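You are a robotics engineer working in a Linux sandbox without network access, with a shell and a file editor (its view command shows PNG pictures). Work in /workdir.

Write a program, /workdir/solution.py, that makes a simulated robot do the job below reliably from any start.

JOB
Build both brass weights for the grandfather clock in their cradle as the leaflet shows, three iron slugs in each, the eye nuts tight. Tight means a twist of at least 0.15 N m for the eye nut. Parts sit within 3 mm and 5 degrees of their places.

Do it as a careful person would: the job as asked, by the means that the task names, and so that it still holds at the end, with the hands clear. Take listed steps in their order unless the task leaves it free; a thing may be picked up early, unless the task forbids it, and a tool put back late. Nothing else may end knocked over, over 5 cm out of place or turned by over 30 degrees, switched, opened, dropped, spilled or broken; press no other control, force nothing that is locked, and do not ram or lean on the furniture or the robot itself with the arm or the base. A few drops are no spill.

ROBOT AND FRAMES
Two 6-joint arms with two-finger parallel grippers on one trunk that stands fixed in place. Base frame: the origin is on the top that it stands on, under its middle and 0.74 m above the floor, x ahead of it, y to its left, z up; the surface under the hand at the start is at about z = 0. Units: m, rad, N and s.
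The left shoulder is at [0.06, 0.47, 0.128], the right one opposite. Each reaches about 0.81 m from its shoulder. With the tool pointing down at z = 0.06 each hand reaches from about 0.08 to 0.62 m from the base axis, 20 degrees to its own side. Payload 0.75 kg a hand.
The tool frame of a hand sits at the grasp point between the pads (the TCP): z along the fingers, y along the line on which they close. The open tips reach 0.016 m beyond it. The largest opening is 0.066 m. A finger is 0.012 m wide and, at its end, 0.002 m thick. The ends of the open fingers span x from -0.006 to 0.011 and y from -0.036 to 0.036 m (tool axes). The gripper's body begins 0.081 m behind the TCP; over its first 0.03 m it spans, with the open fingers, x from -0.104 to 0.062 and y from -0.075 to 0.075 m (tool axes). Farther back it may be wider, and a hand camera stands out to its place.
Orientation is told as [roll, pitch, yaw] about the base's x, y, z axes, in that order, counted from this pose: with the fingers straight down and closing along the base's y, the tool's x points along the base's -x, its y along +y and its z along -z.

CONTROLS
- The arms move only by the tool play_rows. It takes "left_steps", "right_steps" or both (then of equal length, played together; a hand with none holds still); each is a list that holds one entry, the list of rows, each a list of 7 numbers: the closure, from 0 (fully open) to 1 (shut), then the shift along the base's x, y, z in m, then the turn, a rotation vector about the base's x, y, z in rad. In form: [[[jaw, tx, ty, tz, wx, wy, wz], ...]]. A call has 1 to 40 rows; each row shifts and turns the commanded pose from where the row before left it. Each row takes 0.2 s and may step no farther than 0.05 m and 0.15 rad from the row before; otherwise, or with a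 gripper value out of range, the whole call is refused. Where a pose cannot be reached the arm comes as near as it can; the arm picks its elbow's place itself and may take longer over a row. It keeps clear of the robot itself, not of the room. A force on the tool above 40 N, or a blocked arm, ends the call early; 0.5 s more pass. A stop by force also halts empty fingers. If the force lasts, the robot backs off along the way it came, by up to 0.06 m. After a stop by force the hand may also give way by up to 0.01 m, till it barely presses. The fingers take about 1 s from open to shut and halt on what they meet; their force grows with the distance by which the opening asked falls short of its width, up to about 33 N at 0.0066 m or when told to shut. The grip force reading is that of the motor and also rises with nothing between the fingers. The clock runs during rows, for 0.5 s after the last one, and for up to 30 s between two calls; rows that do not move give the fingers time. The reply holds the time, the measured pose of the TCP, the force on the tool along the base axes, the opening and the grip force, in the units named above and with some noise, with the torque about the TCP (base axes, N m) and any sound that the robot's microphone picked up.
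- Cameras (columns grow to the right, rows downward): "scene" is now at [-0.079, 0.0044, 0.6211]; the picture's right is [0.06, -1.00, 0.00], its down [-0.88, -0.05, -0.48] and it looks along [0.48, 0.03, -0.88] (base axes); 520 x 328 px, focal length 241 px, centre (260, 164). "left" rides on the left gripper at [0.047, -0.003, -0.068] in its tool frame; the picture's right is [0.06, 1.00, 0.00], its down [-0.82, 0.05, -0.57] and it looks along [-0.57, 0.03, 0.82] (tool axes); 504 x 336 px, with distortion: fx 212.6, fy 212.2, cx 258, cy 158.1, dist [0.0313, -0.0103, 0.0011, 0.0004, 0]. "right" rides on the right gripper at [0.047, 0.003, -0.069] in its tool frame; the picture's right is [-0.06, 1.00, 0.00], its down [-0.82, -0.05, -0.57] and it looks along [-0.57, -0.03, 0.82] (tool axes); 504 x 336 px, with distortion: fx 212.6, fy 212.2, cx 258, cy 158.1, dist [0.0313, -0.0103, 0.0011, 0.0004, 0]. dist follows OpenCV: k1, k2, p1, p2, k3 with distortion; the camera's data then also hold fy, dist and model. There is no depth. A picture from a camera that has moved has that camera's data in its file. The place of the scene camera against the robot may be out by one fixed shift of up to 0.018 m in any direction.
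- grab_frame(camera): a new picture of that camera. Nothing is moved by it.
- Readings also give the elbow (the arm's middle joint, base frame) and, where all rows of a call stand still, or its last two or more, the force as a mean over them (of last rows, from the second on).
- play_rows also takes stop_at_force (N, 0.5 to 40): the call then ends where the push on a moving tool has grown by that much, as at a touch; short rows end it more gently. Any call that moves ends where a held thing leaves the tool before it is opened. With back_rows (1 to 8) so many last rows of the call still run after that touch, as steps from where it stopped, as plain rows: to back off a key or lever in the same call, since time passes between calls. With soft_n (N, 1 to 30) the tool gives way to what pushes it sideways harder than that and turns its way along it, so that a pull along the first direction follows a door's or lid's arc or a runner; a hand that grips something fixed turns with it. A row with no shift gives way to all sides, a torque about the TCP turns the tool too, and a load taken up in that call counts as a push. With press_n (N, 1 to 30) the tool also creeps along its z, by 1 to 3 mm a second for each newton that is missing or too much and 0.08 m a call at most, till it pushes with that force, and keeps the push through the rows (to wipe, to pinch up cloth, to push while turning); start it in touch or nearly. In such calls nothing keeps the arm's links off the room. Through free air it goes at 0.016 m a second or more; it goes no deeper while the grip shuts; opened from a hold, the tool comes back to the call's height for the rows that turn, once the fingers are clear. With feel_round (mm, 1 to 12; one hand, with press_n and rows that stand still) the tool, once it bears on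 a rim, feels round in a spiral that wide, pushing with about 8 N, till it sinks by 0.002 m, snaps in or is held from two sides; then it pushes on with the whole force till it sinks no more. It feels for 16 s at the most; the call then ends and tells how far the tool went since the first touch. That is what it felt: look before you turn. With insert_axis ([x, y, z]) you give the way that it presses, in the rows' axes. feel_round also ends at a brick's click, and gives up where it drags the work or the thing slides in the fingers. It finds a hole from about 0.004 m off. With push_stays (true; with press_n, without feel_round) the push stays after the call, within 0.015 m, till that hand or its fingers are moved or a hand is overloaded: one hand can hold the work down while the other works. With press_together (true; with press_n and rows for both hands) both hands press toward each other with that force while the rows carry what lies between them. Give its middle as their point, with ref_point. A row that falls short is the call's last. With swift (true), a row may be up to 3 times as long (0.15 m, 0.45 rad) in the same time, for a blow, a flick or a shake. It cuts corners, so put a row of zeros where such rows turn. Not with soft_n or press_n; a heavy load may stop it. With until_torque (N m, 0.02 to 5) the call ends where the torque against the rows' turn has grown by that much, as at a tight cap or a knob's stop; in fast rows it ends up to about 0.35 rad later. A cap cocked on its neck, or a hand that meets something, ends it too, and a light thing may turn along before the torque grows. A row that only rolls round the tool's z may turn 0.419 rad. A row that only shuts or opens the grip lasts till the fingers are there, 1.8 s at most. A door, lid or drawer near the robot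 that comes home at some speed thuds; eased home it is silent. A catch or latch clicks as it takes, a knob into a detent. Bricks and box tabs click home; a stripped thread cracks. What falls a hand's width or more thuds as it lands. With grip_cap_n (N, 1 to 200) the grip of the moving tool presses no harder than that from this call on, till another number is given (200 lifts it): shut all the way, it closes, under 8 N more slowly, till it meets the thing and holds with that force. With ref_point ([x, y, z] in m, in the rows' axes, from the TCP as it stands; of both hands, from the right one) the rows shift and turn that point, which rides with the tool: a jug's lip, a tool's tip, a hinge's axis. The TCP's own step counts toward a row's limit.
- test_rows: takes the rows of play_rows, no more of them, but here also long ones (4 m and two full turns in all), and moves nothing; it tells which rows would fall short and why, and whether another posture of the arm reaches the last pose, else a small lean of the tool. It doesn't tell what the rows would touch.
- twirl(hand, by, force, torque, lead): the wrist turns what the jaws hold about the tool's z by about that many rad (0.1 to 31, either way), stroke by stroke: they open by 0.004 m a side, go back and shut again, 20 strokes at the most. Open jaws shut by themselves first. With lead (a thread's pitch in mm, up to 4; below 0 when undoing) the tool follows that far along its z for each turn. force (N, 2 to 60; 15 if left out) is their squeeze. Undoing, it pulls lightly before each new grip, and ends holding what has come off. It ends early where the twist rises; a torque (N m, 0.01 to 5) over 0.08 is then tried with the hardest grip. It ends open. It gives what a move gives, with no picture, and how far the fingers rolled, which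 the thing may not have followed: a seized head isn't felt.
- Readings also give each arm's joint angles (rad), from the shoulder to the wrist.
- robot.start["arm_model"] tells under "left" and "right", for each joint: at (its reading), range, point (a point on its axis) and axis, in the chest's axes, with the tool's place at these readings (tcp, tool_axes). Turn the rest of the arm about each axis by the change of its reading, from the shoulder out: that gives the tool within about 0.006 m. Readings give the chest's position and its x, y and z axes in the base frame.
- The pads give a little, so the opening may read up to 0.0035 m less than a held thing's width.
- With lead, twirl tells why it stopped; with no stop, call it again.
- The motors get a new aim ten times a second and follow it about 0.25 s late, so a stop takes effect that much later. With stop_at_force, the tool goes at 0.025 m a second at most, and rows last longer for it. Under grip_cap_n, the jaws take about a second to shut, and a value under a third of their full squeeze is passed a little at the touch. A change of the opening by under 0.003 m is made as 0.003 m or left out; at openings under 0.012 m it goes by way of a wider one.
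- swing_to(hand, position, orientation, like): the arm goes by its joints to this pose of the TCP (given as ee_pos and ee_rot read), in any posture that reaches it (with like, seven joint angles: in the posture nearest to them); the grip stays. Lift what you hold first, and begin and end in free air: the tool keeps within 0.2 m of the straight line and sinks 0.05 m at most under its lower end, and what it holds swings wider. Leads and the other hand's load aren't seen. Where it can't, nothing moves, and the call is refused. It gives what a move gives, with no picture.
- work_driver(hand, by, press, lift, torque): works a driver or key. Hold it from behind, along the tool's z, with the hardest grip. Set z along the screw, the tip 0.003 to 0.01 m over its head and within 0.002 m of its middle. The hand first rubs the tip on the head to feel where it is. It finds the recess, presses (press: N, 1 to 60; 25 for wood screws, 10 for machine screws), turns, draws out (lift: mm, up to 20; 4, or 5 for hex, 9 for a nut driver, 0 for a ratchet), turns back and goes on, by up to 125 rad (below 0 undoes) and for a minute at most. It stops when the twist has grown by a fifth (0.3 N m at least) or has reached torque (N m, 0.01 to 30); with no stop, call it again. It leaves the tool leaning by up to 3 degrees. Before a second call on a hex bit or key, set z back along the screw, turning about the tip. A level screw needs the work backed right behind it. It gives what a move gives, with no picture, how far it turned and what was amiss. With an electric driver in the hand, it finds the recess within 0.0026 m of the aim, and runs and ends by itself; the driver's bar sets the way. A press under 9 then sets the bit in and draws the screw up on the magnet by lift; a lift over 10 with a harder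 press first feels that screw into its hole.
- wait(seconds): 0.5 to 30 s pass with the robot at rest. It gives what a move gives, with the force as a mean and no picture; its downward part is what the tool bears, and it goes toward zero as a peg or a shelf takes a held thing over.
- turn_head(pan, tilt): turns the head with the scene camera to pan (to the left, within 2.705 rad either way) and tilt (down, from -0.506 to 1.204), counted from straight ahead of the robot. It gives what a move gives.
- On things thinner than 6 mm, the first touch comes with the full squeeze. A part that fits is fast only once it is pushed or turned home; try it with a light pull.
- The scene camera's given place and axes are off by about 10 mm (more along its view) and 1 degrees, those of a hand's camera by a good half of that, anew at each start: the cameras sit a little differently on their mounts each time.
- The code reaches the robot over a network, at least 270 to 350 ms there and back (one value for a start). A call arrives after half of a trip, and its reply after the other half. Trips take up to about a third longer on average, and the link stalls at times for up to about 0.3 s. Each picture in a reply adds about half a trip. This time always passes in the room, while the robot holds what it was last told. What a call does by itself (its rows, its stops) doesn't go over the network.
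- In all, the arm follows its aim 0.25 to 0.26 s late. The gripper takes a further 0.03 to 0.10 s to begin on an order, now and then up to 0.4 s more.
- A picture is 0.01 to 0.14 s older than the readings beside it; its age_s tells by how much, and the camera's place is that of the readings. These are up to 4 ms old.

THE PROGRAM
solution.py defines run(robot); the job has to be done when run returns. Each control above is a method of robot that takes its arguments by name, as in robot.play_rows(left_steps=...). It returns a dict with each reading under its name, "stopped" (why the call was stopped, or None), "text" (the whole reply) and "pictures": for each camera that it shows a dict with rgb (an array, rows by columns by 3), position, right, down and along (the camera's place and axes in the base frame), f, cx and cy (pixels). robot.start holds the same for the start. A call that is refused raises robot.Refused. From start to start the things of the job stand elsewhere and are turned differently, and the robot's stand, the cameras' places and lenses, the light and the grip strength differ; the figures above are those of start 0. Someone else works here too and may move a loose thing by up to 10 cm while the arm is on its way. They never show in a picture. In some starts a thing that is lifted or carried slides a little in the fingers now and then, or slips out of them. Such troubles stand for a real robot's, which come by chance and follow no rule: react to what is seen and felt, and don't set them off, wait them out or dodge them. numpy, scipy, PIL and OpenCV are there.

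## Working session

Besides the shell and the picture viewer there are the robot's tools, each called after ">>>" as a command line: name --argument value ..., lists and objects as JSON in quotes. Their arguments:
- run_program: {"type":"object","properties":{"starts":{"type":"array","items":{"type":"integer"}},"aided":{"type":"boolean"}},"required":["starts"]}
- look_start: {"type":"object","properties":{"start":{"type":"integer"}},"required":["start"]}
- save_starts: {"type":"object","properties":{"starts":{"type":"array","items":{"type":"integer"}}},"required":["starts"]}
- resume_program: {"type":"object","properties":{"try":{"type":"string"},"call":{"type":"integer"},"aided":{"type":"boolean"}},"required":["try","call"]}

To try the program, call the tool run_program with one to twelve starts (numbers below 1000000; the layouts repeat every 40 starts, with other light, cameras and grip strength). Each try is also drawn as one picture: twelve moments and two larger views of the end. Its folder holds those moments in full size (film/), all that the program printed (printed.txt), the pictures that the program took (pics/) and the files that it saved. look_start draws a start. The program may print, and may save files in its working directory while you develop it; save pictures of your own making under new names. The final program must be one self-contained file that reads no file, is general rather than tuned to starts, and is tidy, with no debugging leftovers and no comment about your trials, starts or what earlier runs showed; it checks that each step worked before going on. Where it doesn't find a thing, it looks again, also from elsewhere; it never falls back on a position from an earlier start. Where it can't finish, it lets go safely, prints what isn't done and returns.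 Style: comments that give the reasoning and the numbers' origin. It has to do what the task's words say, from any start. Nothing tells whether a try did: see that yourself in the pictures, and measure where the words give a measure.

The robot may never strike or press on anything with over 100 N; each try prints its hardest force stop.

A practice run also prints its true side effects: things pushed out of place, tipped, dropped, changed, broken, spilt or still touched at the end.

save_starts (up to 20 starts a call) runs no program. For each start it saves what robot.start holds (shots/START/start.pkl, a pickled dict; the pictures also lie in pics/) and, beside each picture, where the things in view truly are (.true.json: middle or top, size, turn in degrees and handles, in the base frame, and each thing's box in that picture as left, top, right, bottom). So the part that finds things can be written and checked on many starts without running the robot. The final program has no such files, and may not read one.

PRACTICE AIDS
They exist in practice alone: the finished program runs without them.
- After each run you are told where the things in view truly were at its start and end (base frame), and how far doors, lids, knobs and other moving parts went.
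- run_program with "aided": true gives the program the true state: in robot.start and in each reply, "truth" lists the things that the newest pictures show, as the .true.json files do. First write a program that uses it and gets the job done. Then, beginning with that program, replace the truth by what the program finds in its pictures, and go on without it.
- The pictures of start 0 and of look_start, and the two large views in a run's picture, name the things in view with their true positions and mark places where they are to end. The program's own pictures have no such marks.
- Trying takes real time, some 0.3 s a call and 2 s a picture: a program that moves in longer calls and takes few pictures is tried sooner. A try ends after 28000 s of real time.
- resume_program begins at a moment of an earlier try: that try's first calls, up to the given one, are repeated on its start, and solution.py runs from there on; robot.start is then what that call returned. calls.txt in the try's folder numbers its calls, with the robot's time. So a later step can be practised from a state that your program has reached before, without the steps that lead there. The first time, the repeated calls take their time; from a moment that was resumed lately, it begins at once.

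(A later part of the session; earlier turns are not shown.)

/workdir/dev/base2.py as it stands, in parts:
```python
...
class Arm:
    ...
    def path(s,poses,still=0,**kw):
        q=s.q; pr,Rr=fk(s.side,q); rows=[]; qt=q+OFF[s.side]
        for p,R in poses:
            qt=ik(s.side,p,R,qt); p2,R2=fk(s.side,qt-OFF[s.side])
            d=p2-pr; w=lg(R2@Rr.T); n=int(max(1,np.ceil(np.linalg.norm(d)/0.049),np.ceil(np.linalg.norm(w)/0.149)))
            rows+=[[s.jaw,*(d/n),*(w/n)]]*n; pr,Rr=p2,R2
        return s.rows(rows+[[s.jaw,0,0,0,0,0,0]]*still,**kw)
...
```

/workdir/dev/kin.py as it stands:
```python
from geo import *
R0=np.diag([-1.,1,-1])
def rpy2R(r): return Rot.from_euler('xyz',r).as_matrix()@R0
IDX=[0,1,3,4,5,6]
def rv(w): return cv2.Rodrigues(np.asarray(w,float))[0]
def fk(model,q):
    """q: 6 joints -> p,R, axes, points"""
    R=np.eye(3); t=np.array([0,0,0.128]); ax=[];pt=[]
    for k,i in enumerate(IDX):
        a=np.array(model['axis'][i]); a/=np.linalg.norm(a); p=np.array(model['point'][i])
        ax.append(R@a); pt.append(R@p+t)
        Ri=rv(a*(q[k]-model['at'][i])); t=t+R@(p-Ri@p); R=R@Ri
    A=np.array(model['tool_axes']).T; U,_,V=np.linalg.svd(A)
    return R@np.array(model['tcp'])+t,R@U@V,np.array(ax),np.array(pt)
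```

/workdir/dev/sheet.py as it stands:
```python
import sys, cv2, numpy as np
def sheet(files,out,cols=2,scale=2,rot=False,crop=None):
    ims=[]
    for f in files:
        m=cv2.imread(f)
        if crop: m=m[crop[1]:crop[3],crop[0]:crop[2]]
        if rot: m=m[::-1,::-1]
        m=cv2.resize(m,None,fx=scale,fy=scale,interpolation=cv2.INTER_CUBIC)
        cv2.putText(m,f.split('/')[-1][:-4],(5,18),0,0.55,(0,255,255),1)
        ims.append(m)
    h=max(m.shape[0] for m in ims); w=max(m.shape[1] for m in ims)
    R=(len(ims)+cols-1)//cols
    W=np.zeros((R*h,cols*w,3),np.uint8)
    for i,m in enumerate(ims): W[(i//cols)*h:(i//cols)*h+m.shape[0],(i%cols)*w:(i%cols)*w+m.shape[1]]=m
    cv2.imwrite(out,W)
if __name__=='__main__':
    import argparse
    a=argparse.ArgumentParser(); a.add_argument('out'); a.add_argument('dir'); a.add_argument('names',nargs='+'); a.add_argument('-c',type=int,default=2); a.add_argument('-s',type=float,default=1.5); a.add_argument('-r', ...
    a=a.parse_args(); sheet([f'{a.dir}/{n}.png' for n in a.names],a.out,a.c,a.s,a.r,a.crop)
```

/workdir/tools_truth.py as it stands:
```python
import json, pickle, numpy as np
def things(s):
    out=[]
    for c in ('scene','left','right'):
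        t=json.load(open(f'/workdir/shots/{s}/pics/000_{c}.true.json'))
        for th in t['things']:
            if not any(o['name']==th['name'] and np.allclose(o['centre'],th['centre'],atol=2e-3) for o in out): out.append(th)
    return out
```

View /workdir/start0/pics/000_scene.png

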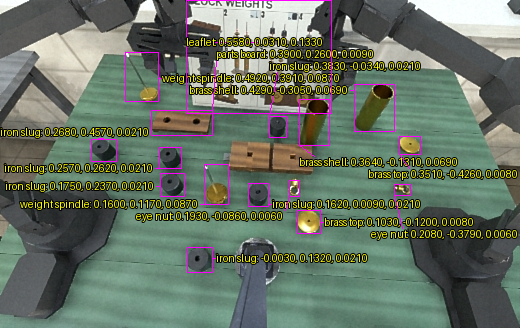

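```bash
cd /workdir; ls runs/005_start0 runs/007_start0; python3 -c "
from tools_truth import *
for t in things(0): print(t)
"
```

```text
runs/005_start0:
calls.txt
cradle_a.png
cradle_b.png
film
film.png
g_diag.png
g_front.png
g_palm.png
g_side.png
g_side_shut.png
log.pkl
nut_end.png
nut_hi.png
nut_side.png
nut_top.png
own_half.png
own_shut.png
pics
printed.txt
shell_a.png
slug_hi.png
slug_top.png
solution.py
spA_hi.png
spA_low.png
spA_mid.png
spA_tip.png
spA_tip2.png
top_a.png
top_b.png

runs/007_start0:
calls.txt
film
film.png
fing000.png
fing015.png
fing030.png
fing050.png
fing075.png
fing092.png
fing100.png
log.pkl
pics
printed.txt
sl_held.png
sl_hi.png
sl_pre.png
sl_side.png
sl_under.png
sl_up.png
solution.py
sp_held.png
sp_pre.png
sp_side.png
sp_under.png
top_held.png
top_hi.png
top_pre.png
top_side.png
top_under.png
{'name': 'weight spindle', 'centre': [0.492, 0.391, 0.087], 'size': [0.057, 0.057, 0.175], 'yaw': 69.0, 'tilt': 0, 'foot_top_z': [0.0, 0.175], 'box': [125, 52, 158, 101]}
{'name': 'iron slug', 'centre': [0.175, 0.237, 0.021], 'size': [0.049, 0.049, 0.042], 'yaw': 1.0, 'tilt': 0, 'foot_top_z': [0.0, 0.042], 'box': [160, 173, 184, 196]}
{'name': 'iron slug', 'centre': [0.268, 0.457, 0.021], 'size': [0.049, 0.049, 0.042], 'yaw': -2.0, 'tilt': 0, 'foot_top_z': [0.0, 0.042], 'box': [91, 139, 116, 161]}
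{'name': 'iron slug', 'centre': [0.162, 0.009, 0.021], 'size': [0.049, 0.049, 0.042], 'yaw': 44.0, 'tilt': 0, 'foot_top_z': [0.0, 0.042], 'box': [248, 183, 268, 206]}
{'name': 'brass shell', 'centre': [0.364, -0.131, 0.069], 'size': [0.056, 0.056, 0.138], 'yaw': -153.0, 'tilt': 0, 'foot_top_z': [0.0, 0.138], 'box': [299, 99, 329, 145]}
{'name': 'brass top', 'centre': [0.351, -0.426, 0.008], 'size': [0.057, 0.057, 0.015], 'yaw': -176.0, 'tilt': 0, 'foot_top_z': [0.0, 0.015], 'box': [399, 136, 420, 154]}
{'name': 'weight spindle', 'centre': [0.16, 0.117, 0.087], 'size': [0.057, 0.057, 0.175], 'yaw': -7.0, 'tilt': 0, 'foot_top_z': [0.0, 0.175], 'box': [204, 164, 228, 204]}
{'name': 'iron slug', 'centre': [-0.003, 0.132, 0.021], 'size': [0.049, 0.049, 0.042], 'yaw': -162.0, 'tilt': 0, 'foot_top_z': [0.0, 0.042], 'box': [187, 247, 212, 272]}
{'name': 'iron slug', 'centre': [0.257, 0.262, 0.021], 'size': [0.049, 0.049, 0.042], 'yaw': -21.0, 'tilt': 0, 'foot_top_z': [0.0, 0.042], 'box': [159, 147, 181, 168]}
{'name': 'iron slug', 'centre': [0.383, -0.034, 0.021], 'size': [0.049, 0.049, 0.042], 'yaw': -165.0, 'tilt': 0, 'foot_top_z': [0.0, 0.042], 'box': [269, 116, 286, 137]}
{'name': 'brass shell', 'centre': [0.429, -0.305, 0.069], 'size': [0.056, 0.056, 0.138], 'yaw': -112.0, 'tilt': 0, 'foot_top_z': [0.0, 0.138], 'box': [354, 84, 394, 131]}
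{'name': 'brass top', 'centre': [0.103, -0.12, 0.008], 'size': [0.057, 0.057, 0.015], 'yaw': 139.0, 'tilt': 0, 'foot_top_z': [0.0, 0.015], 'box': [297, 210, 320, 233]}
{'name': 'eye nut', 'centre': [0.208, -0.379, 0.006], 'size': [0.029, 0.021, 0.042], 'yaw': -3.0, 'tilt': 103, 'foot_top_z': [-0.008, 0.021], 'box': [394, 184, 410, 195]}
{'name': 'eye nut', 'centre': [0.193, -0.086, 0.006], 'size': [0.029, 0.021, 0.042], 'yaw': -95.0, 'tilt': 103, 'foot_top_z': [-0.008, 0.021], 'box': [289, 180, 299, 196]}
{'name': 'parts board', 'centre': [0.39, 0.26, 0.009], 'size': [0.17, 0.072, 0.018], 'yaw': -90.0, 'tilt': 0, 'foot_top_z': [0.0, 0.018], 'box': [151, 110, 212, 135]}
{'name': 'leaflet', 'centre': [0.558, 0.031, 0.133], 'size': [0.42, 0.193, 0.265], 'yaw': -91.0, 'tilt': 0, 'foot_top_z': [0.0, 0.265], 'box': [186, 0, 331, 113]}
```

```bash
cd /workdir; python3 dev/sheet.py pics/s1.png runs/005_start0 cradle_a cradle_b nut_side nut_top nut_end nut_hi -c 2 -s 1.5 -r; python3 dev/sheet.py pics/s2.png runs/007_start0 sp_pre sp_held sp_side sp_under sl_held sl_side top_held top_side -c 2 -s 1.4 -r
```

```text
(no output)
```

View /workdir/pics/s1.png

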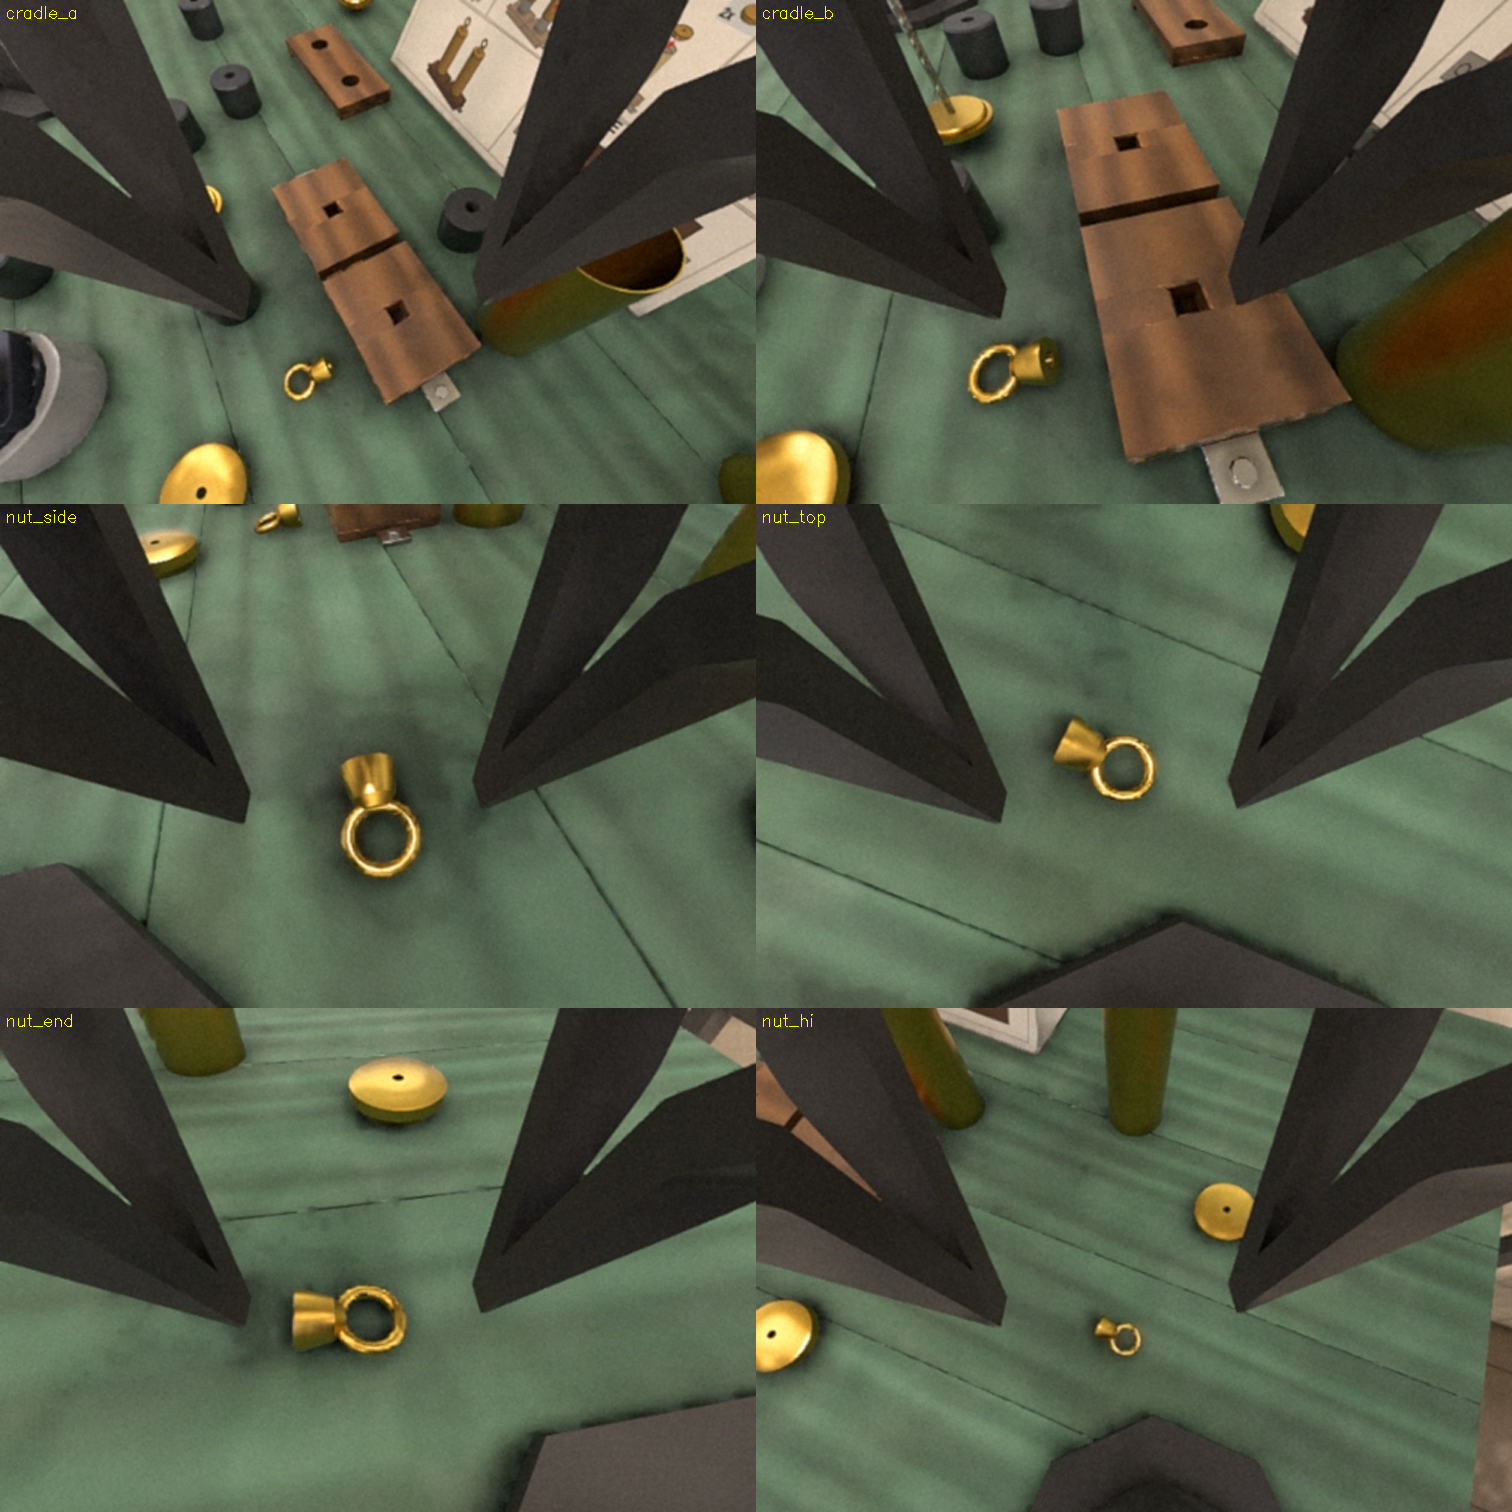

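View /workdir/pics/s2.png

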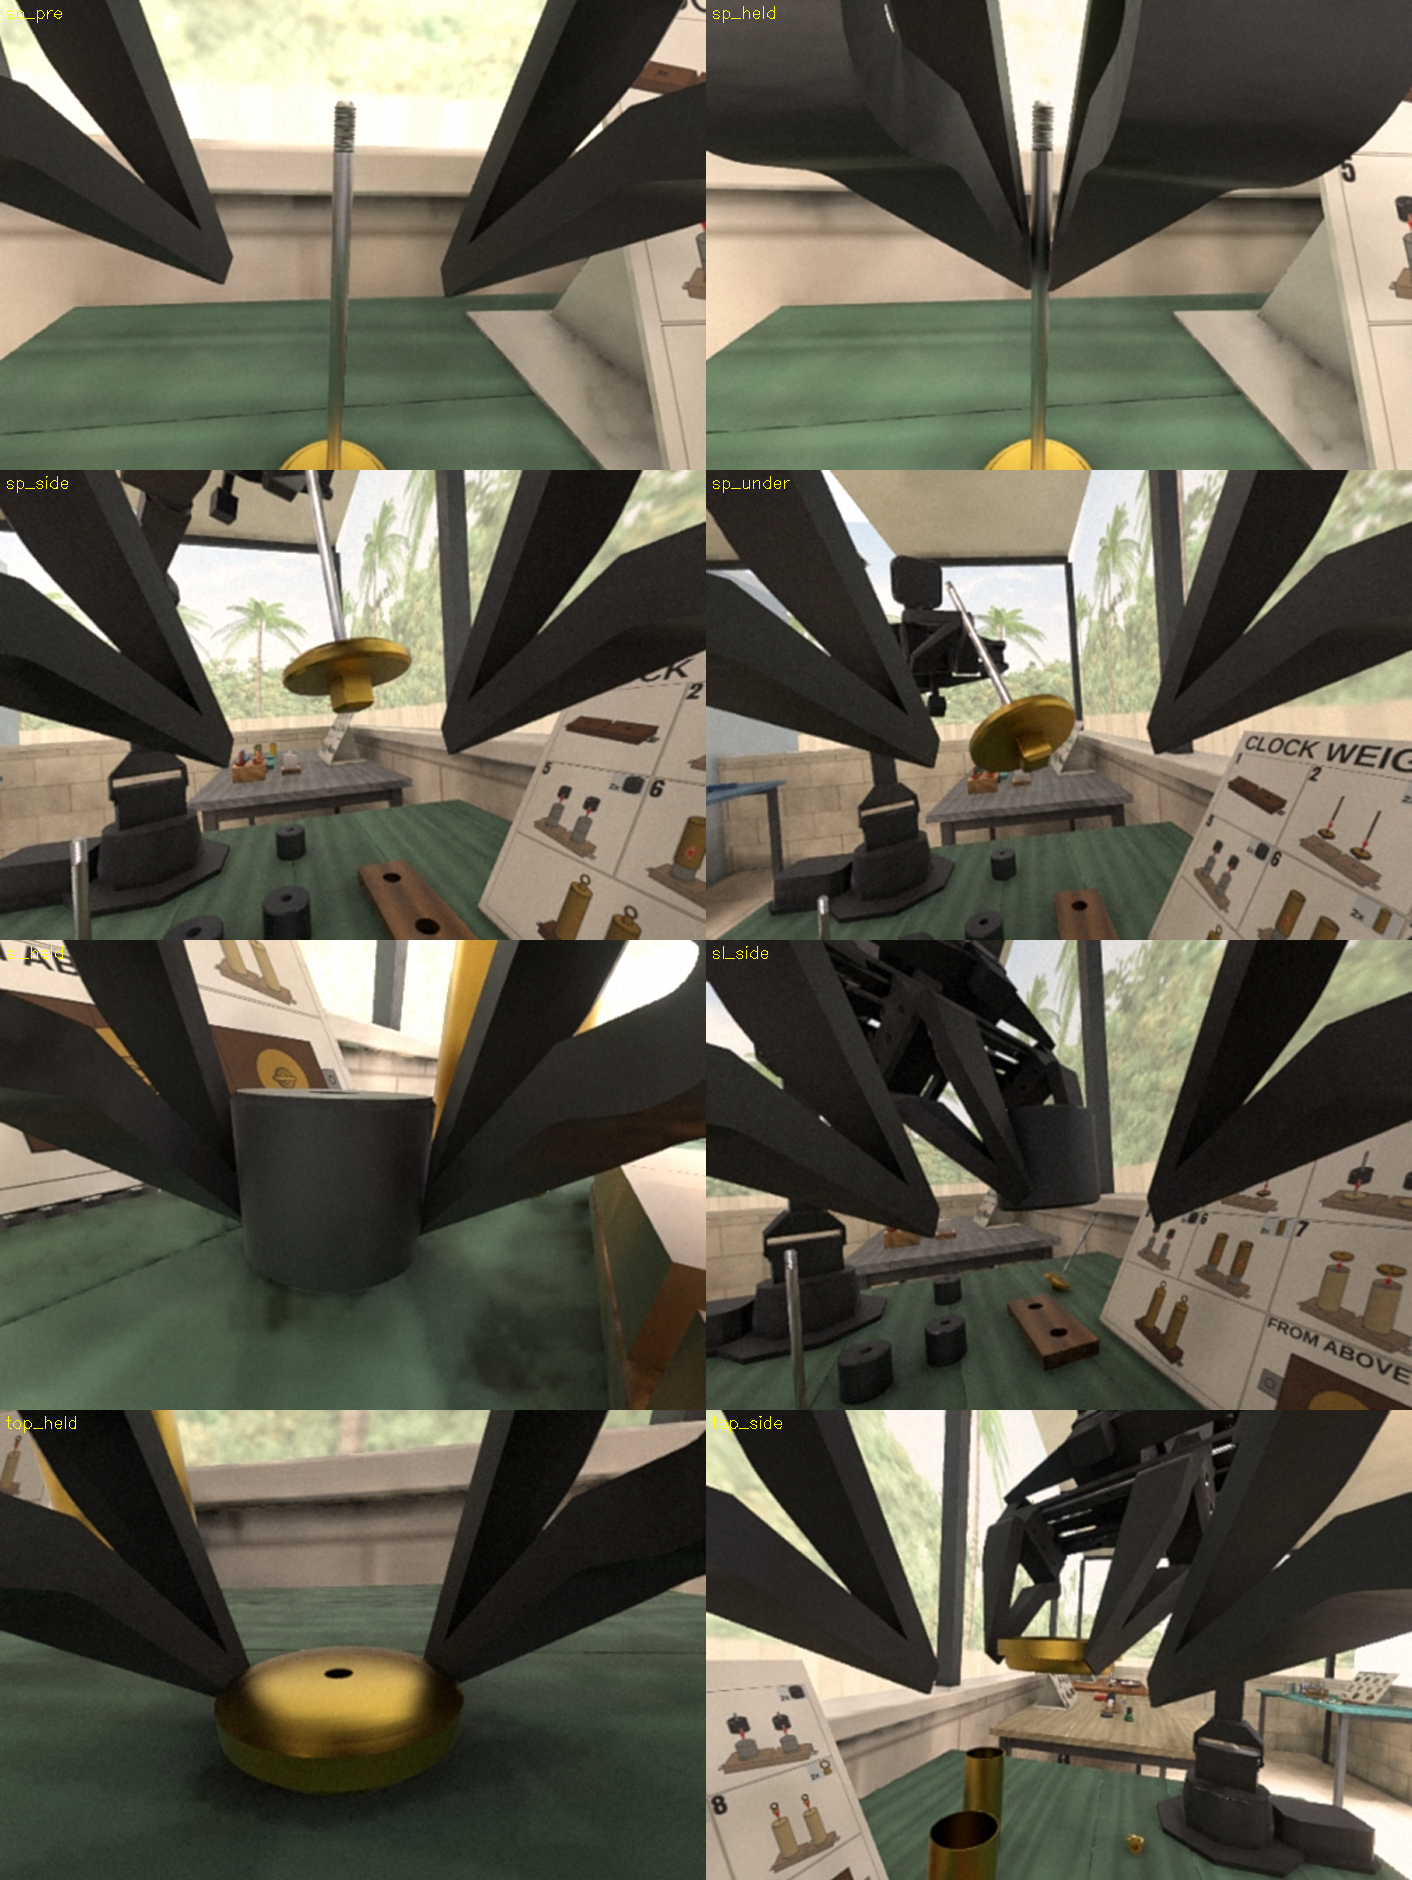

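```bash
cd /workdir; cat dev/an3.py; python3 - <<'E'
import pickle,json,numpy as np
from tools_truth import *
for s in range(40):
    T=things(s); S=pickle.load(open(f'shots/{s}/start.pkl','rb'))
    b=[t for t in T if t['name']=='parts board']; l=[t for t in T if t['name']=='leaflet']
    print(s,len(T),sorted(set(t['foot_top_z'][0] for t in T if t['name'] in('iron slug','brass shell'))),b and b[0]['centre'][:2],b and b[0]['yaw'],l and l[0]['centre'][:2],l and l[0]['yaw'],S['left_ee_pos'],S['right_ee_pos'],S['chest position'])
print(S.keys())
E
```

```text
import sys; sys.path.insert(0,'dev'); sys.path.insert(0,'.')
from fit import *
import json
out={}
for s in range(40):
    d=pickle.load(open(f'shots/{s}/start.pkl','rb'))
    if 'head pan, tilt' not in d: continue
    P=d['pictures']['scene']; T=json.load(open(f'shots/{s}/pics/000_scene.true.json'))['things']
    a,b,g=chroma(P['rgb'],0.6)
    # anchor on the true boxes of the slugs
    t,R=campose(P)
    wood=((a<-0.38)&(b-a<1.05)&(b>-0.15)&(b<0.4)).astype(np.uint8); wood=cv2.morphologyEx(wood,cv2.MORPH_CLOSE,np.ones((5,5))); wood=cv2.morphologyEx(wood,cv2.MORPH_OPEN,np.ones((7,7)))
    n,lab,st,cen=cv2.connectedComponentsWithStats(wood)
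    def back(uv,z):
        r=np.c_[(uv[:,0]-P['cx'])/P['f'],(uv[:,1]-P['cy'])/P['f'],np.ones(len(uv))]@R.T
        return t+r*((z-t[2])/r[:,2])[:,None]
    sl=[th for th in T if th['name'] in('iron slug','brass top') and 'box' in th]
    e=np.median(np.array([th['centre'] for th in sl])-back(np.array([[(th['box'][0]+th['box'][2])/2,(th['box'][1]+th['box'][3])/2] for th in sl]),0.018),0)
    for i in range(1,n):
        if st[i,4]<400: continue
        X=back(np.argwhere(lab==i)[:,::-1]*1.,0.02)+e
        (cx,cy),(w,h),ang=cv2.minAreaRect(X[:,:2].astype(np.float32))
        if w>h: ang+=90
        if abs(cy)<0.2 and 0.1<cx<0.45 and max(w,h)>0.17 and max(w,h)<0.3:
            lf=[th['centre'] for th in T if th['name']=='leaflet']
            print(s,np.round([cx,cy,max(w,h),min(w,h),(ang+90)%180-90],3),lf); out[s]=(cx,cy)
c=np.array(list(out.values())); print(c.min(0),c.max(0))
0 16 [0.0] [0.39, 0.26] -90.0 [0.558, 0.031] -91.0 [0.31, 0.1707, 0.2569] [0.3355, -0.1052, 0.2138] [-0.0001, 0.0001, 0.1281]
1 11 [0.0] [0.44, 0.21] -90.0 [0.619, -0.057] -90.0 [0.3156, 0.1587, 0.2386] [0.3319, -0.1178, 0.2587] [-0.0, 0.0001, 0.128]
2 15 [0.0] [0.44, 0.31] -90.0 [] [] [0.2889, 0.3032, 0.3331] [0.3947, -0.4688, 0.202] [0.0, -0.0001, 0.128]
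3 4 [0.0] [0.29, 0.31] -90.0 [0.47, -0.068] -87.0 [0.3281, 0.4593, 0.2403] [0.3951, -0.4696, 0.2024] [-0.0001, -0.0001, 0.128]
4 16 [0.0] [0.49, 0.31] -90.0 [0.679, 0.03] -90.0 [0.3258, 0.3849, 0.2669] [0.2862, -0.0257, 0.2541] [0.0001, -0.0, 0.128]
5 16 [0.0] [0.49, 0.16] -90.0 [0.679, -0.12] -90.0 [0.3393, 0.0958, 0.2134] [0.3353, -0.2497, 0.2607] [-0.0003, -0.0001, 0.128]
6 16 [0.0] [0.44, 0.21] -90.0 [0.625, -0.09] -90.0 [0.3357, 0.1091, 0.2484] [0.3574, -0.216, 0.2154] [0.0001, -0.0, 0.1279]
7 16 [0.0] [0.49, 0.16] -90.0 [0.679, -0.12] -90.0 [0.3505, 0.0388, 0.2123] [0.2972, -0.191, 0.2751] [-0.0001, 0.0002, 0.128]
8 16 [0.0] [0.49, 0.26] -90.0 [0.677, -0.099] -90.0 [0.2952, 0.1961, 0.2973] [0.2709, -0.0971, 0.2651] [-0.0003, 0.0001, 0.1282]
9 16 [0.0] [0.437, 0.18] -60.0 [0.616, -0.142] -92.0 [0.3308, 0.1239, 0.241] [0.2681, -0.1032, 0.2147] [0.0001, 0.0, 0.128]
10 16 [0.0] [0.44, 0.21] -90.0 [0.612, -0.176] -92.0 [0.3454, 0.2354, 0.2616] [0.28, -0.0643, 0.266] [0.0, -0.0001, 0.1282]
11 15 [0.0] [0.44, 0.26] -90.0 [] [] [0.2905, 0.3514, 0.2991] [0.3966, -0.4691, 0.2939] [-0.0001, -0.0001, 0.1281]
12 16 [0.0] [0.44, 0.26] -90.0 [0.593, -0.013] -90.0 [0.3698, 0.1938, 0.2142] [0.3219, -0.1415, 0.2148] [-0.0, 0.0001, 0.1281]
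13 16 [0.0] [0.39, 0.16] -90.0 [0.561, -0.107] -90.0 [0.3213, 0.1477, 0.2573] [0.3257, -0.1343, 0.2348] [-0.0001, 0.0001, 0.1281]
14 16 [0.0] [0.44, 0.21] -90.0 [0.634, -0.07] -90.0 [0.2982, 0.2941, 0.3184] [0.3488, -0.0435, 0.2126] [0.0, -0.0002, 0.128]
15 16 [0.0] [0.49, 0.26] -90.0 [0.655, -0.073] -96.0 [0.4101, 0.3778, 0.2597] [0.2873, -0.0094, 0.2122] [0.0001, -0.0001, 0.1281]
16 15 [0.0] [0.44, 0.36] -90.0 [] [] [0.3314, 0.4712, 0.2384] [0.3943, -0.469, 0.2018] [0.0001, 0.0, 0.1281]
17 16 [0.0] [0.34, 0.16] -90.0 [0.529, -0.12] -90.0 [0.3294, 0.1284, 0.2567] [0.3327, -0.115, 0.2136] [-0.0001, -0.0, 0.128]
18 15 [0.0] [0.44, 0.26] -90.0 [0.636, -0.064] -90.0 [0.2897, 0.2034, 0.2919] [0.287, -0.0179, 0.2128] [0.0002, 0.0, 0.128]
19 15 [0.0] [0.49, 0.26] -90.0 [] [] [0.3415, 0.4865, 0.2849] [0.3963, -0.4696, 0.2776] [0.0003, -0.0, 0.1279]
20 16 [0.0] [0.44, 0.31] -90.0 [0.633, 0.047] -89.0 [0.3362, 0.4926, 0.3014] [0.2867, 0.0083, 0.2126] [0.0001, -0.0001, 0.1281]
21 16 [0.0] [0.44, 0.31] -90.0 [0.621, 0.064] -91.0 [0.3443, 0.3537, 0.2526] [0.2872, -0.0117, 0.2128] [-0.0, 0.0, 0.128]
22 16 [0.0] [0.49, 0.31] -90.0 [0.662, 0.028] -93.0 [0.281, 0.216, 0.3182] [0.2858, -0.0245, 0.2361] [-0.0, -0.0, 0.1282]
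23 16 [0.0] [0.49, 0.31] -90.0 [0.678, -0.006] -90.0 [0.4242, 0.3141, 0.2147] [0.344, -0.0728, 0.2124] [-0.0001, -0.0001, 0.128]
24 15 [0.0] [0.44, 0.31] -90.0 [] [] [0.317, 0.4008, 0.2851] [0.3952, -0.4692, 0.2025] [-0.0003, 0.0003, 0.128]
25 16 [0.0] [0.49, 0.26] -90.0 [0.67, -0.023] -92.0 [0.3654, 0.2906, 0.2156] [0.3458, -0.0594, 0.2129] [-0.0001, -0.0001, 0.128]
26 16 [0.0] [0.44, 0.36] -90.0 [0.634, 0.08] -91.0 [0.2797, 0.2181, 0.3006] [0.344, -0.0715, 0.2131] [0.0, -0.0001, 0.1279]
27 16 [0.0] [0.49, 0.26] -90.0 [0.641, -0.025] -90.0 [0.3188, 0.1528, 0.2647] [0.3298, -0.1216, 0.2137] [-0.0001, 0.0002, 0.1281]
28 12 [0.0] [0.44, 0.21] -90.0 [0.606, -0.066] -90.0 [0.3242, 0.1389, 0.2142] [0.3945, -0.4694, 0.2078] [-0.0, 0.0001, 0.128]
29 16 [0.0] [0.44, 0.21] -90.0 [0.626, -0.031] -92.0 [0.3218, 0.1462, 0.239] [0.2722, -0.094, 0.2651] [0.0001, -0.0, 0.128]
30 16 [0.0] [0.39, 0.26] -90.0 [0.583, -0.012] -90.0 [0.3043, 0.2883, 0.3424] [0.2877, -0.0026, 0.2125] [0.0, 0.0, 0.1281]
31 16 [0.0] [0.39, 0.36] -90.0 [0.563, 0.072] -91.0 [0.2836, 0.3087, 0.3437] [0.3948, -0.47, 0.2021] [0.0001, -0.0002, 0.1279]
32 16 [0.0] [0.49, 0.26] -90.0 [0.639, 0.008] -90.0 [0.3195, 0.1498, 0.2141] [0.3209, -0.1451, 0.258] [0.0, 0.0001, 0.128]
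33 13 [0.0] [0.49, 0.26] -90.0 [0.681, -0.031] -91.0 [0.3541, 0.2216, 0.215] [0.2809, -0.0603, 0.2612] [0.0001, -0.0001, 0.128]
34 16 [0.0] [0.49, 0.16] -90.0 [0.678, -0.04] -92.0 [0.3255, 0.263, 0.2732] [0.3465, -0.0575, 0.2126] [0.0, 0.0002, 0.1281]
35 16 [0.0] [0.44, 0.36] -90.0 [0.631, 0.06] -90.0 [0.2753, 0.2238, 0.3298] [0.2869, -0.0258, 0.2616] [0.0, 0.0, 0.128]
36 11 [0.0] [0.49, 0.16] -90.0 [0.662, -0.074] -89.0 [0.3407, 0.0913, 0.2457] [0.3238, -0.1387, 0.2433] [0.0002, -0.0001, 0.1279]
37 16 [0.0] [0.438, 0.35] -73.0 [0.671, 0.022] -89.0 [0.3081, 0.2835, 0.2718] [0.2862, -0.0191, 0.2127] [-0.0002, 0.0001, 0.128]
38 16 [0.0] [0.44, 0.21] -90.0 [0.629, -0.07] -90.0 [0.336, 0.3041, 0.3018] [0.2798, -0.0633, 0.2575] [0.0001, -0.0002, 0.1279]
39 16 [0.0] [0.49, 0.21] -90.0 [0.649, -0.158] -83.0 [0.3883, 0.3578, 0.2514] [0.351, -0.0284, 0.2134] [-0.0, 0.0, 0.128]
dict_keys(['stopped', 'text', 'clock', 'left_ee_pos', 'left_ee_rot', 'left_ft_force', 'left_wrist_torque', 'left_opening', 'left_gripper_force', 'left_joint angles', 'left_elbow', 'right_ee_pos', 'right_ee_rot', 'right_ft_force', 'right_wrist_torque', 'right_opening', 'right_gripper_force', 'right_joint angles', 'right_elbow', 'chest position', 'chest axes', 'head pan, tilt', 'pictures', 'arm_model'])
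```

```bash
cd /workdir; cat dev/an2.py; cat runs/007_start0/calls.txt | head -20
```

```text
import sys; sys.path.insert(0,'dev')
from fit import *
res=pickle.load(open('dev/an1.pkl','rb'))
def grav(side,q):
    p,R,A,Pp=fk2(side,q)
    ms=[(0.8,(Pp[1]+Pp[2])/2,1),(0.75,(Pp[2]+Pp[4])/2,2),(0.75,Pp[4]+(p-Pp[4])*0.42-R[:,0]*0.012,5)]
    return np.array([sum(A[j]@np.cross(c-Pp[j],[0,0,-9.81*m]) for m,c,k in ms if k>=j) for j in range(6)])
for st in (0,13,29):
    T=res[st,'left'][2]; C=np.array([t['centre'] for t in T]); kind=np.array([{'iron slug':0,'brass shell':1,'brass top':2}.get(t['name'],3) for t in T])
    n=len(T)
    for mode in ('none','flex','flex+lens'):
        sig=np.r_[[0.03]*6,[0.006]*3,[0.01]*3,[0.005 if mode!='none' else 1e-7]*6,[2 if 'lens' in mode else 1e-5]*3]
        m=len(sig); S=np.r_[sig,sig,[0.0003]*(2*n),[0.002]*7]
        x0=np.r_[res[st,'left'][0],np.zeros(m-12),res[st,'right'][0],np.zeros(m-12),np.zeros(2*n+7)]
        VV=[(k,side,v,grav(side,v['q'])) for k,side in enumerate(('left','right')) for v in res[st,side][1] if len(set(v['e'][3]))>=4]
        pre={}
        for k,side,v,g in VV:
            p,R,_,_=fk2(side,v['q']); t,Rc=campose(v['P']); pre[id(v)]=(R.T@(t-p),R.T@Rc)
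        def rr(x,k,side,v,g,y=np.zeros(6)):
            a=x[k*m:k*m+m]; dC=x[2*m:2*m+2*n].reshape(n,2); D=x[-7:]
            mt,mR=pre[id(v)]; p2,R2,_,_=fk2(side,v['q']+a[:6]+a[12:18]*g+y)
            X,N,U,I=v['e']; X=X.copy(); rad=X[:,:2]-C[I,:2]; rad/=np.linalg.norm(rad,axis=1)[:,None]
            X[:,:2]+=dC[I]+rad*D[kind[I]][:,None]
            X[:,2]+=np.where(kind[I]==2,np.where(X[:,2]<0.007,D[3],D[4]),0)+np.where(kind[I]==0,np.where(X[:,2]<0.02,D[5],D[6]),0)
            P=dict(v['P']); P['f']+=a[18]; P['fy']+=a[18]; P['cx']+=a[19]; P['cy']+=a[20]
            return np.nan_to_num(((proj(P,X,(p2+R2@(mt+a[6:9]),R2@rv(a[9:12])@mR))-U)*N).sum(1))
        f=lambda x:np.r_[np.concatenate([rr(x,*w) for w in VV]),x/S*0.4]
        r=least_squares(f,x0,loss='cauchy',x_scale=S,f_scale=0.7,max_nfev=12); x=r.x
        print(st,mode,'med',np.median(abs(r.fun)).round(3),'dims',(x[-7:]*1000).round(2))
        for k in (0,1):
            a=x[k*m:k*m+m]; print('   ',np.degrees(a[:6]).round(2),(a[6:9]*1000).round(1),np.degrees(a[9:12]).round(2),'flex mrad/Nm',(a[12:18]*1000).round(1),a[18:].round(2))
        if mode=='flex':
          for w in VV[:16]:
            r=least_squares(lambda y:np.r_[rr(x,*w,y),y/0.003*0.5],np.zeros(6),loss='cauchy',f_scale=0.7,x_scale=0.003)
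            if st==13: print('      ',w[2]['name'],np.degrees(r.x).round(2),np.median(abs(r.fun)).round(2),w[3].round(2))
1 2.6 s play_rows
2 5.1 s play_rows
3 7.1 s play_rows
4 8.6 s play_rows
5 9.0 s grab_frame
6 10.8 s play_rows
7 11.3 s grab_frame
8 13.1 s play_rows
9 13.5 s grab_frame
10 15.4 s play_rows
11 15.8 s grab_frame
12 17.6 s play_rows
13 18.0 s grab_frame
14 19.9 s play_rows
15 20.3 s grab_frame
16 22.2 s play_rows
17 22.6 s grab_frame
18 25.1 s play_rows
19 25.5 s grab_frame
20 27.6 s play_rows
```

```bash
cd /workdir; cat dev/an1.py; python3 - <<'E'
import sys; sys.path.insert(0,'dev')
from fit import *
res=pickle.load(open('dev/an1.pkl','rb'))
for k,v in res.items(): print(k,np.degrees(v[0][:6]).round(2),(v[0][6:9]*1000).round(1),np.degrees(v[0][9:12]).round(2))
L=pickle.load(open('runs/005_start0/log.pkl','rb'))
for n,c,P,r,t in L: print(n,c,P['position'],P['along'])
print(P.keys())
E
```

```text
import sys; sys.path.insert(0,'dev')
from fit import *
DIM=dict(sr=0.0243,sh=0.042,hr=0.028,tr=0.0285,t0=0.004,t1=0.010,d0=0.016,d1=0.021)
def body(t,D=DIM):
    c=t['centre']; n=t['name']
    if n=='iron slug': return np.vstack([circ(c,D['sr'],0,64),circ(c,D['sr'],D['sh'],64)])
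    if n=='brass shell': return np.vstack([circ(c,D['hr'],0,64),circ(c,D['hr'],0.138,64)])
    if n=='brass top': return np.vstack([circ(c,D['tr'],D['t0'],64),circ(c,D['tr'],D['t1'],64)])
def model_pose(side,q,P,x):
    p,R,_,_=fk2(side,q); t,Rc=campose(P)
    mt=R.T@(t-p); mR=R.T@Rc
    p2,R2,_,_=fk2(side,q+x[:6])
    return p2+R2@(mt+x[6:9]),R2@rv(x[9:12])@mR
res={}
for st in (0,13,29):
    log=pickle.load(open(f'runs/006_start{st}/log.pkl','rb'))
    T=[]
    for l in log:
        for t in l[4]:
            if not any(o['centre']==t['centre'] for o in T): T.append(t)
    for side in ('left','right'):
        V=[]
        for l in log:
            if l[1]!=side: continue
            P=l[2]; a,b,g=chroma(P['rgb']); q=np.array(l[3][side+'_joint angles'])[IDX]
            tab=np.exp(-(a/0.13)**4-(b/0.16)**4).astype(np.float32)
            br=((b-a>0.55)&(g>1.0)).astype(np.uint8); br=cv2.morphologyEx(br,cv2.MORPH_CLOSE,np.ones((7,7)))
            n,lab,stt,cen=cv2.connectedComponentsWithStats(br)
            bl=[cen[i] for i in range(1,n) if stt[i,4]>150 and stt[i,4]>0.55*stt[i,2]*stt[i,3] and stt[i,0]>1 and stt[i,1]>1 and stt[i,0]+stt[i,2]<503 and stt[i,1]+stt[i,3]<335]
            V.append(dict(P=P,q=q,tab=tab,img=P['rgb'].astype(np.float32),bl=np.array(bl).reshape(-1,2),name=l[0]))
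        B=np.array([[*t['centre'][:2],0.01 if t['name']=='brass top' else 0.02] for t in T if t['name'] in('brass top','weight spindle')])
        x=np.zeros(12); sig=np.r_[[0.03]*6,[0.006]*3,[0.01]*3]
        for thr in (40,15,8):
            M=[]
            for v in V:
                uv=proj(v['P'],B,model_pose(side,v['q'],v['P'],x))
                for b in v['bl']:
                    d=np.nan_to_num(np.linalg.norm(uv-b,axis=1),nan=999)
                    if d.min()<thr: M.append((v,B[d.argmin()],b))
            f=lambda x:np.r_[np.concatenate([(proj(v['P'],X,model_pose(side,v['q'],v['P'],x))[0]-b)/2 for v,X,b in M]),x/sig]
            x=least_squares(f,x,loss='soft_l1',x_scale=sig).x
        def collect(v,pose,reach):
            Xs=[];N=[];U=[];ID=[]
            for k,t in enumerate(T):
                X=body(t)
                if X is None: continue
                h=hull(v['P'],pose,X)
                if h is None: continue
                X,n=h; uv=proj(v['P'],X,pose); off,ok=find_edges(v['img'],v['tab'],uv,n,reach)
                if ok.sum()<12: continue
                Xs.append(X[ok]);N.append(n[ok]);U.append(uv[ok]+n[ok]*off[ok,None]);ID.append(np.full(ok.sum(),k))
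            if not Xs: return None
            return np.vstack(Xs),np.vstack(N),np.vstack(U),np.concatenate(ID)
        for reach in (6,4,3):
            for v in V: v['e']=collect(v,model_pose(side,v['q'],v['P'],x),reach)
            W=[v for v in V if v['e'] is not None]
            f=lambda x:np.r_[np.concatenate([np.nan_to_num(((proj(v['P'],v['e'][0],model_pose(side,v['q'],v['P'],x))-v['e'][2])*v['e'][1]).sum(1)) for v in W]),x/sig*3]
            r=least_squares(f,x,loss='cauchy',x_scale=sig,f_scale=1.0); x=r.x
        print(st,side,'off deg',np.degrees(x[:6]).round(2),'mount mm',(x[6:9]*1000).round(1),np.degrees(x[9:]).round(2),'med res',np.median(abs(r.fun)).round(2))
        for v in W:
            t0,R0_=model_pose(side,v['q'],v['P'],x); y=np.zeros(6); s6=np.r_[[0.003]*3,[0.01]*3]
            for reach in (5,3,2):
                e=collect(v,(t0+y[:3],rv(y[3:])@R0_),reach)
                if e is None: break
                f=lambda y:np.r_[np.nan_to_num(((proj(v['P'],e[0],(t0+y[:3],rv(y[3:])@R0_))-e[2])*e[1]).sum(1)),y/s6]
                r=least_squares(f,y,loss='cauchy',x_scale=s6,f_scale=0.5); y=r.x
            v['pose']=(t0+y[:3],rv(y[3:])@R0_); v['e']=e
            if e is not None and st==13: print('   ',v['name'],len(set(e[3])),len(e[3]),(y[:3]*1000).round(1),np.degrees(y[3:]).round(2),np.median(abs(r.fun)).round(2))
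        res[st,side]=(x,[{k:v[k] for k in('P','q','e','pose','name')} for v in W if v['e'] is not None],T)
pickle.dump(res,open('dev/an1.pkl','wb'))
(0, 'left') [ 2.35  0.02  0.14 -5.36 -1.92  0.27] [-1.2 -5.1  1.9] [-0.1   0.82 -0.03]
(0, 'right') [-1.35  0.73 -1.09  2.14  2.53  3.37] [ 2.3 -3.7  2. ] [-0.66 -0.16  0.03]
(13, 'left') [-0.38 -0.77  0.5   1.99 -1.08 -5.17] [ 2.1  0.6 -5. ] [-0.2  -0.05 -0.02]
(13, 'right') [-0.53  0.71 -0.81  0.42  1.96  0.62] [-3.3 -9.7 -1.3] [-1.02 -0.45 -0.04]
(29, 'left') [ 0.11  0.85 -0.84 -1.33  1.39  2.23] [  4.2   1.8 -12.5] [ 0.04  0.56 -0.04]
(29, 'right') [-0.11  0.6  -0.4  -1.02  1.57 -1.47] [ 9.8 -2.2 -8.8] [ 0.39  0.1  -0.02]
g_side right [ 0.279  -0.1695  0.3513] [0.0451 0.9983 0.0354]
g_side_shut right [ 0.2796 -0.1683  0.3515] [0.042  0.9983 0.0397]
own_shut left [0.2332 0.1475 0.3679] [ 0.573   0.0362 -0.8187]
own_half left [0.2331 0.1474 0.3682] [ 0.572   0.0357 -0.8195]
g_front right [ 0.2796 -0.1678  0.3524] [0.0408 0.9983 0.042 ]
g_diag right [ 0.2796 -0.1676  0.3525] [0.0404 0.9983 0.0425]
g_palm right [ 0.2786 -0.1986  0.3587] [0.0212 0.9986 0.049 ]
spA_hi left [0.3379 0.417  0.3036] [ 0.7912 -0.0958 -0.6041]
spA_tip left [0.3588 0.4134 0.2207] [ 0.9733 -0.1284 -0.1903]
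spA_tip2 left [0.3728 0.4093 0.1884] [ 0.9797 -0.1268 -0.1548]
spA_mid left [0.3595 0.4077 0.1134] [ 0.9741 -0.1341 -0.1817]
spA_low left [0.3599 0.4083 0.0991] [ 0.9735 -0.1414 -0.1801]
slug_hi left [0.2683 0.4555 0.2845] [ 0.3193  0.0238 -0.9473]
slug_top left [0.2592 0.4541 0.1638] [ 0.1078  0.0369 -0.9935]
nut_hi right [ 0.1903 -0.3898  0.2791] [ 0.2846  0.1208 -0.951 ]
nut_top right [ 0.1969 -0.3855  0.1318] [ 0.1228  0.0313 -0.9919]
nut_side right [ 0.2013 -0.4235  0.1124] [ 0.0656  0.5588 -0.8266]
nut_end right [ 0.1606 -0.3768  0.1116] [ 0.5746 -0.0469 -0.8171]
top_a right [ 0.2809 -0.4212  0.1308] [ 0.571  -0.0246 -0.8205]
top_b right [ 0.2512 -0.4262  0.0691] [ 0.9387 -0.0393 -0.3426]
shell_a right [ 0.3988 -0.3217  0.2573] [ 0.294   0.0903 -0.9515]
cradle_a right [ 0.2221 -0.1392  0.2712] [ 0.2069  0.4444 -0.8716]
cradle_b right [ 0.2405 -0.1352  0.1527] [ 0.0724  0.5817 -0.8101]
dict_keys(['position', 'right', 'down', 'along', 'f', 'cx', 'cy', 'fy', 'dist', 'model', 'age_s', 'rgb'])
```

```bash
cd /workdir; python3 dev/an2.py 2>&1 | head -4; python3 - <<'E'
import cv2
for n in ('cradle_a','cradle_b'):
    m=cv2.imread(f'runs/005_start0/{n}.png')[::-1,::-1]
    x0,y0=(165,90) if n=='cradle_a' else (180,50)
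    c=cv2.resize(m[y0:y0+290,x0:x0+230],None,fx=4,fy=4,interpolation=cv2.INTER_CUBIC)
    cv2.imwrite(f'pics/{n}_z.png',c)
E
```

```text
0 none med 0.29 dims [-0.23 -0.43 -0.48  3.11  3.44  1.21 -1.1 ]
    [ 2.77  0.48 -0.47 -5.77 -1.89 -0.19] [ 1.3 -2.8  3.6] [0.   0.3  0.06] flex mrad/Nm [ 0.  0.  0.  0. -0. -0.] [ 0.  0. -0.]
    [-1.7  -0.27 -0.15  2.33  2.42  4.36] [ 2.  -2.5  3.7] [-0.63 -0.07 -0.33] flex mrad/Nm [-0. -0.  0. -0.  0.  0.] [-0. -0. -0.]
0 flex med 0.28 dims [-0.24 -0.41 -0.47  3.2   3.51  1.27 -0.97]
```

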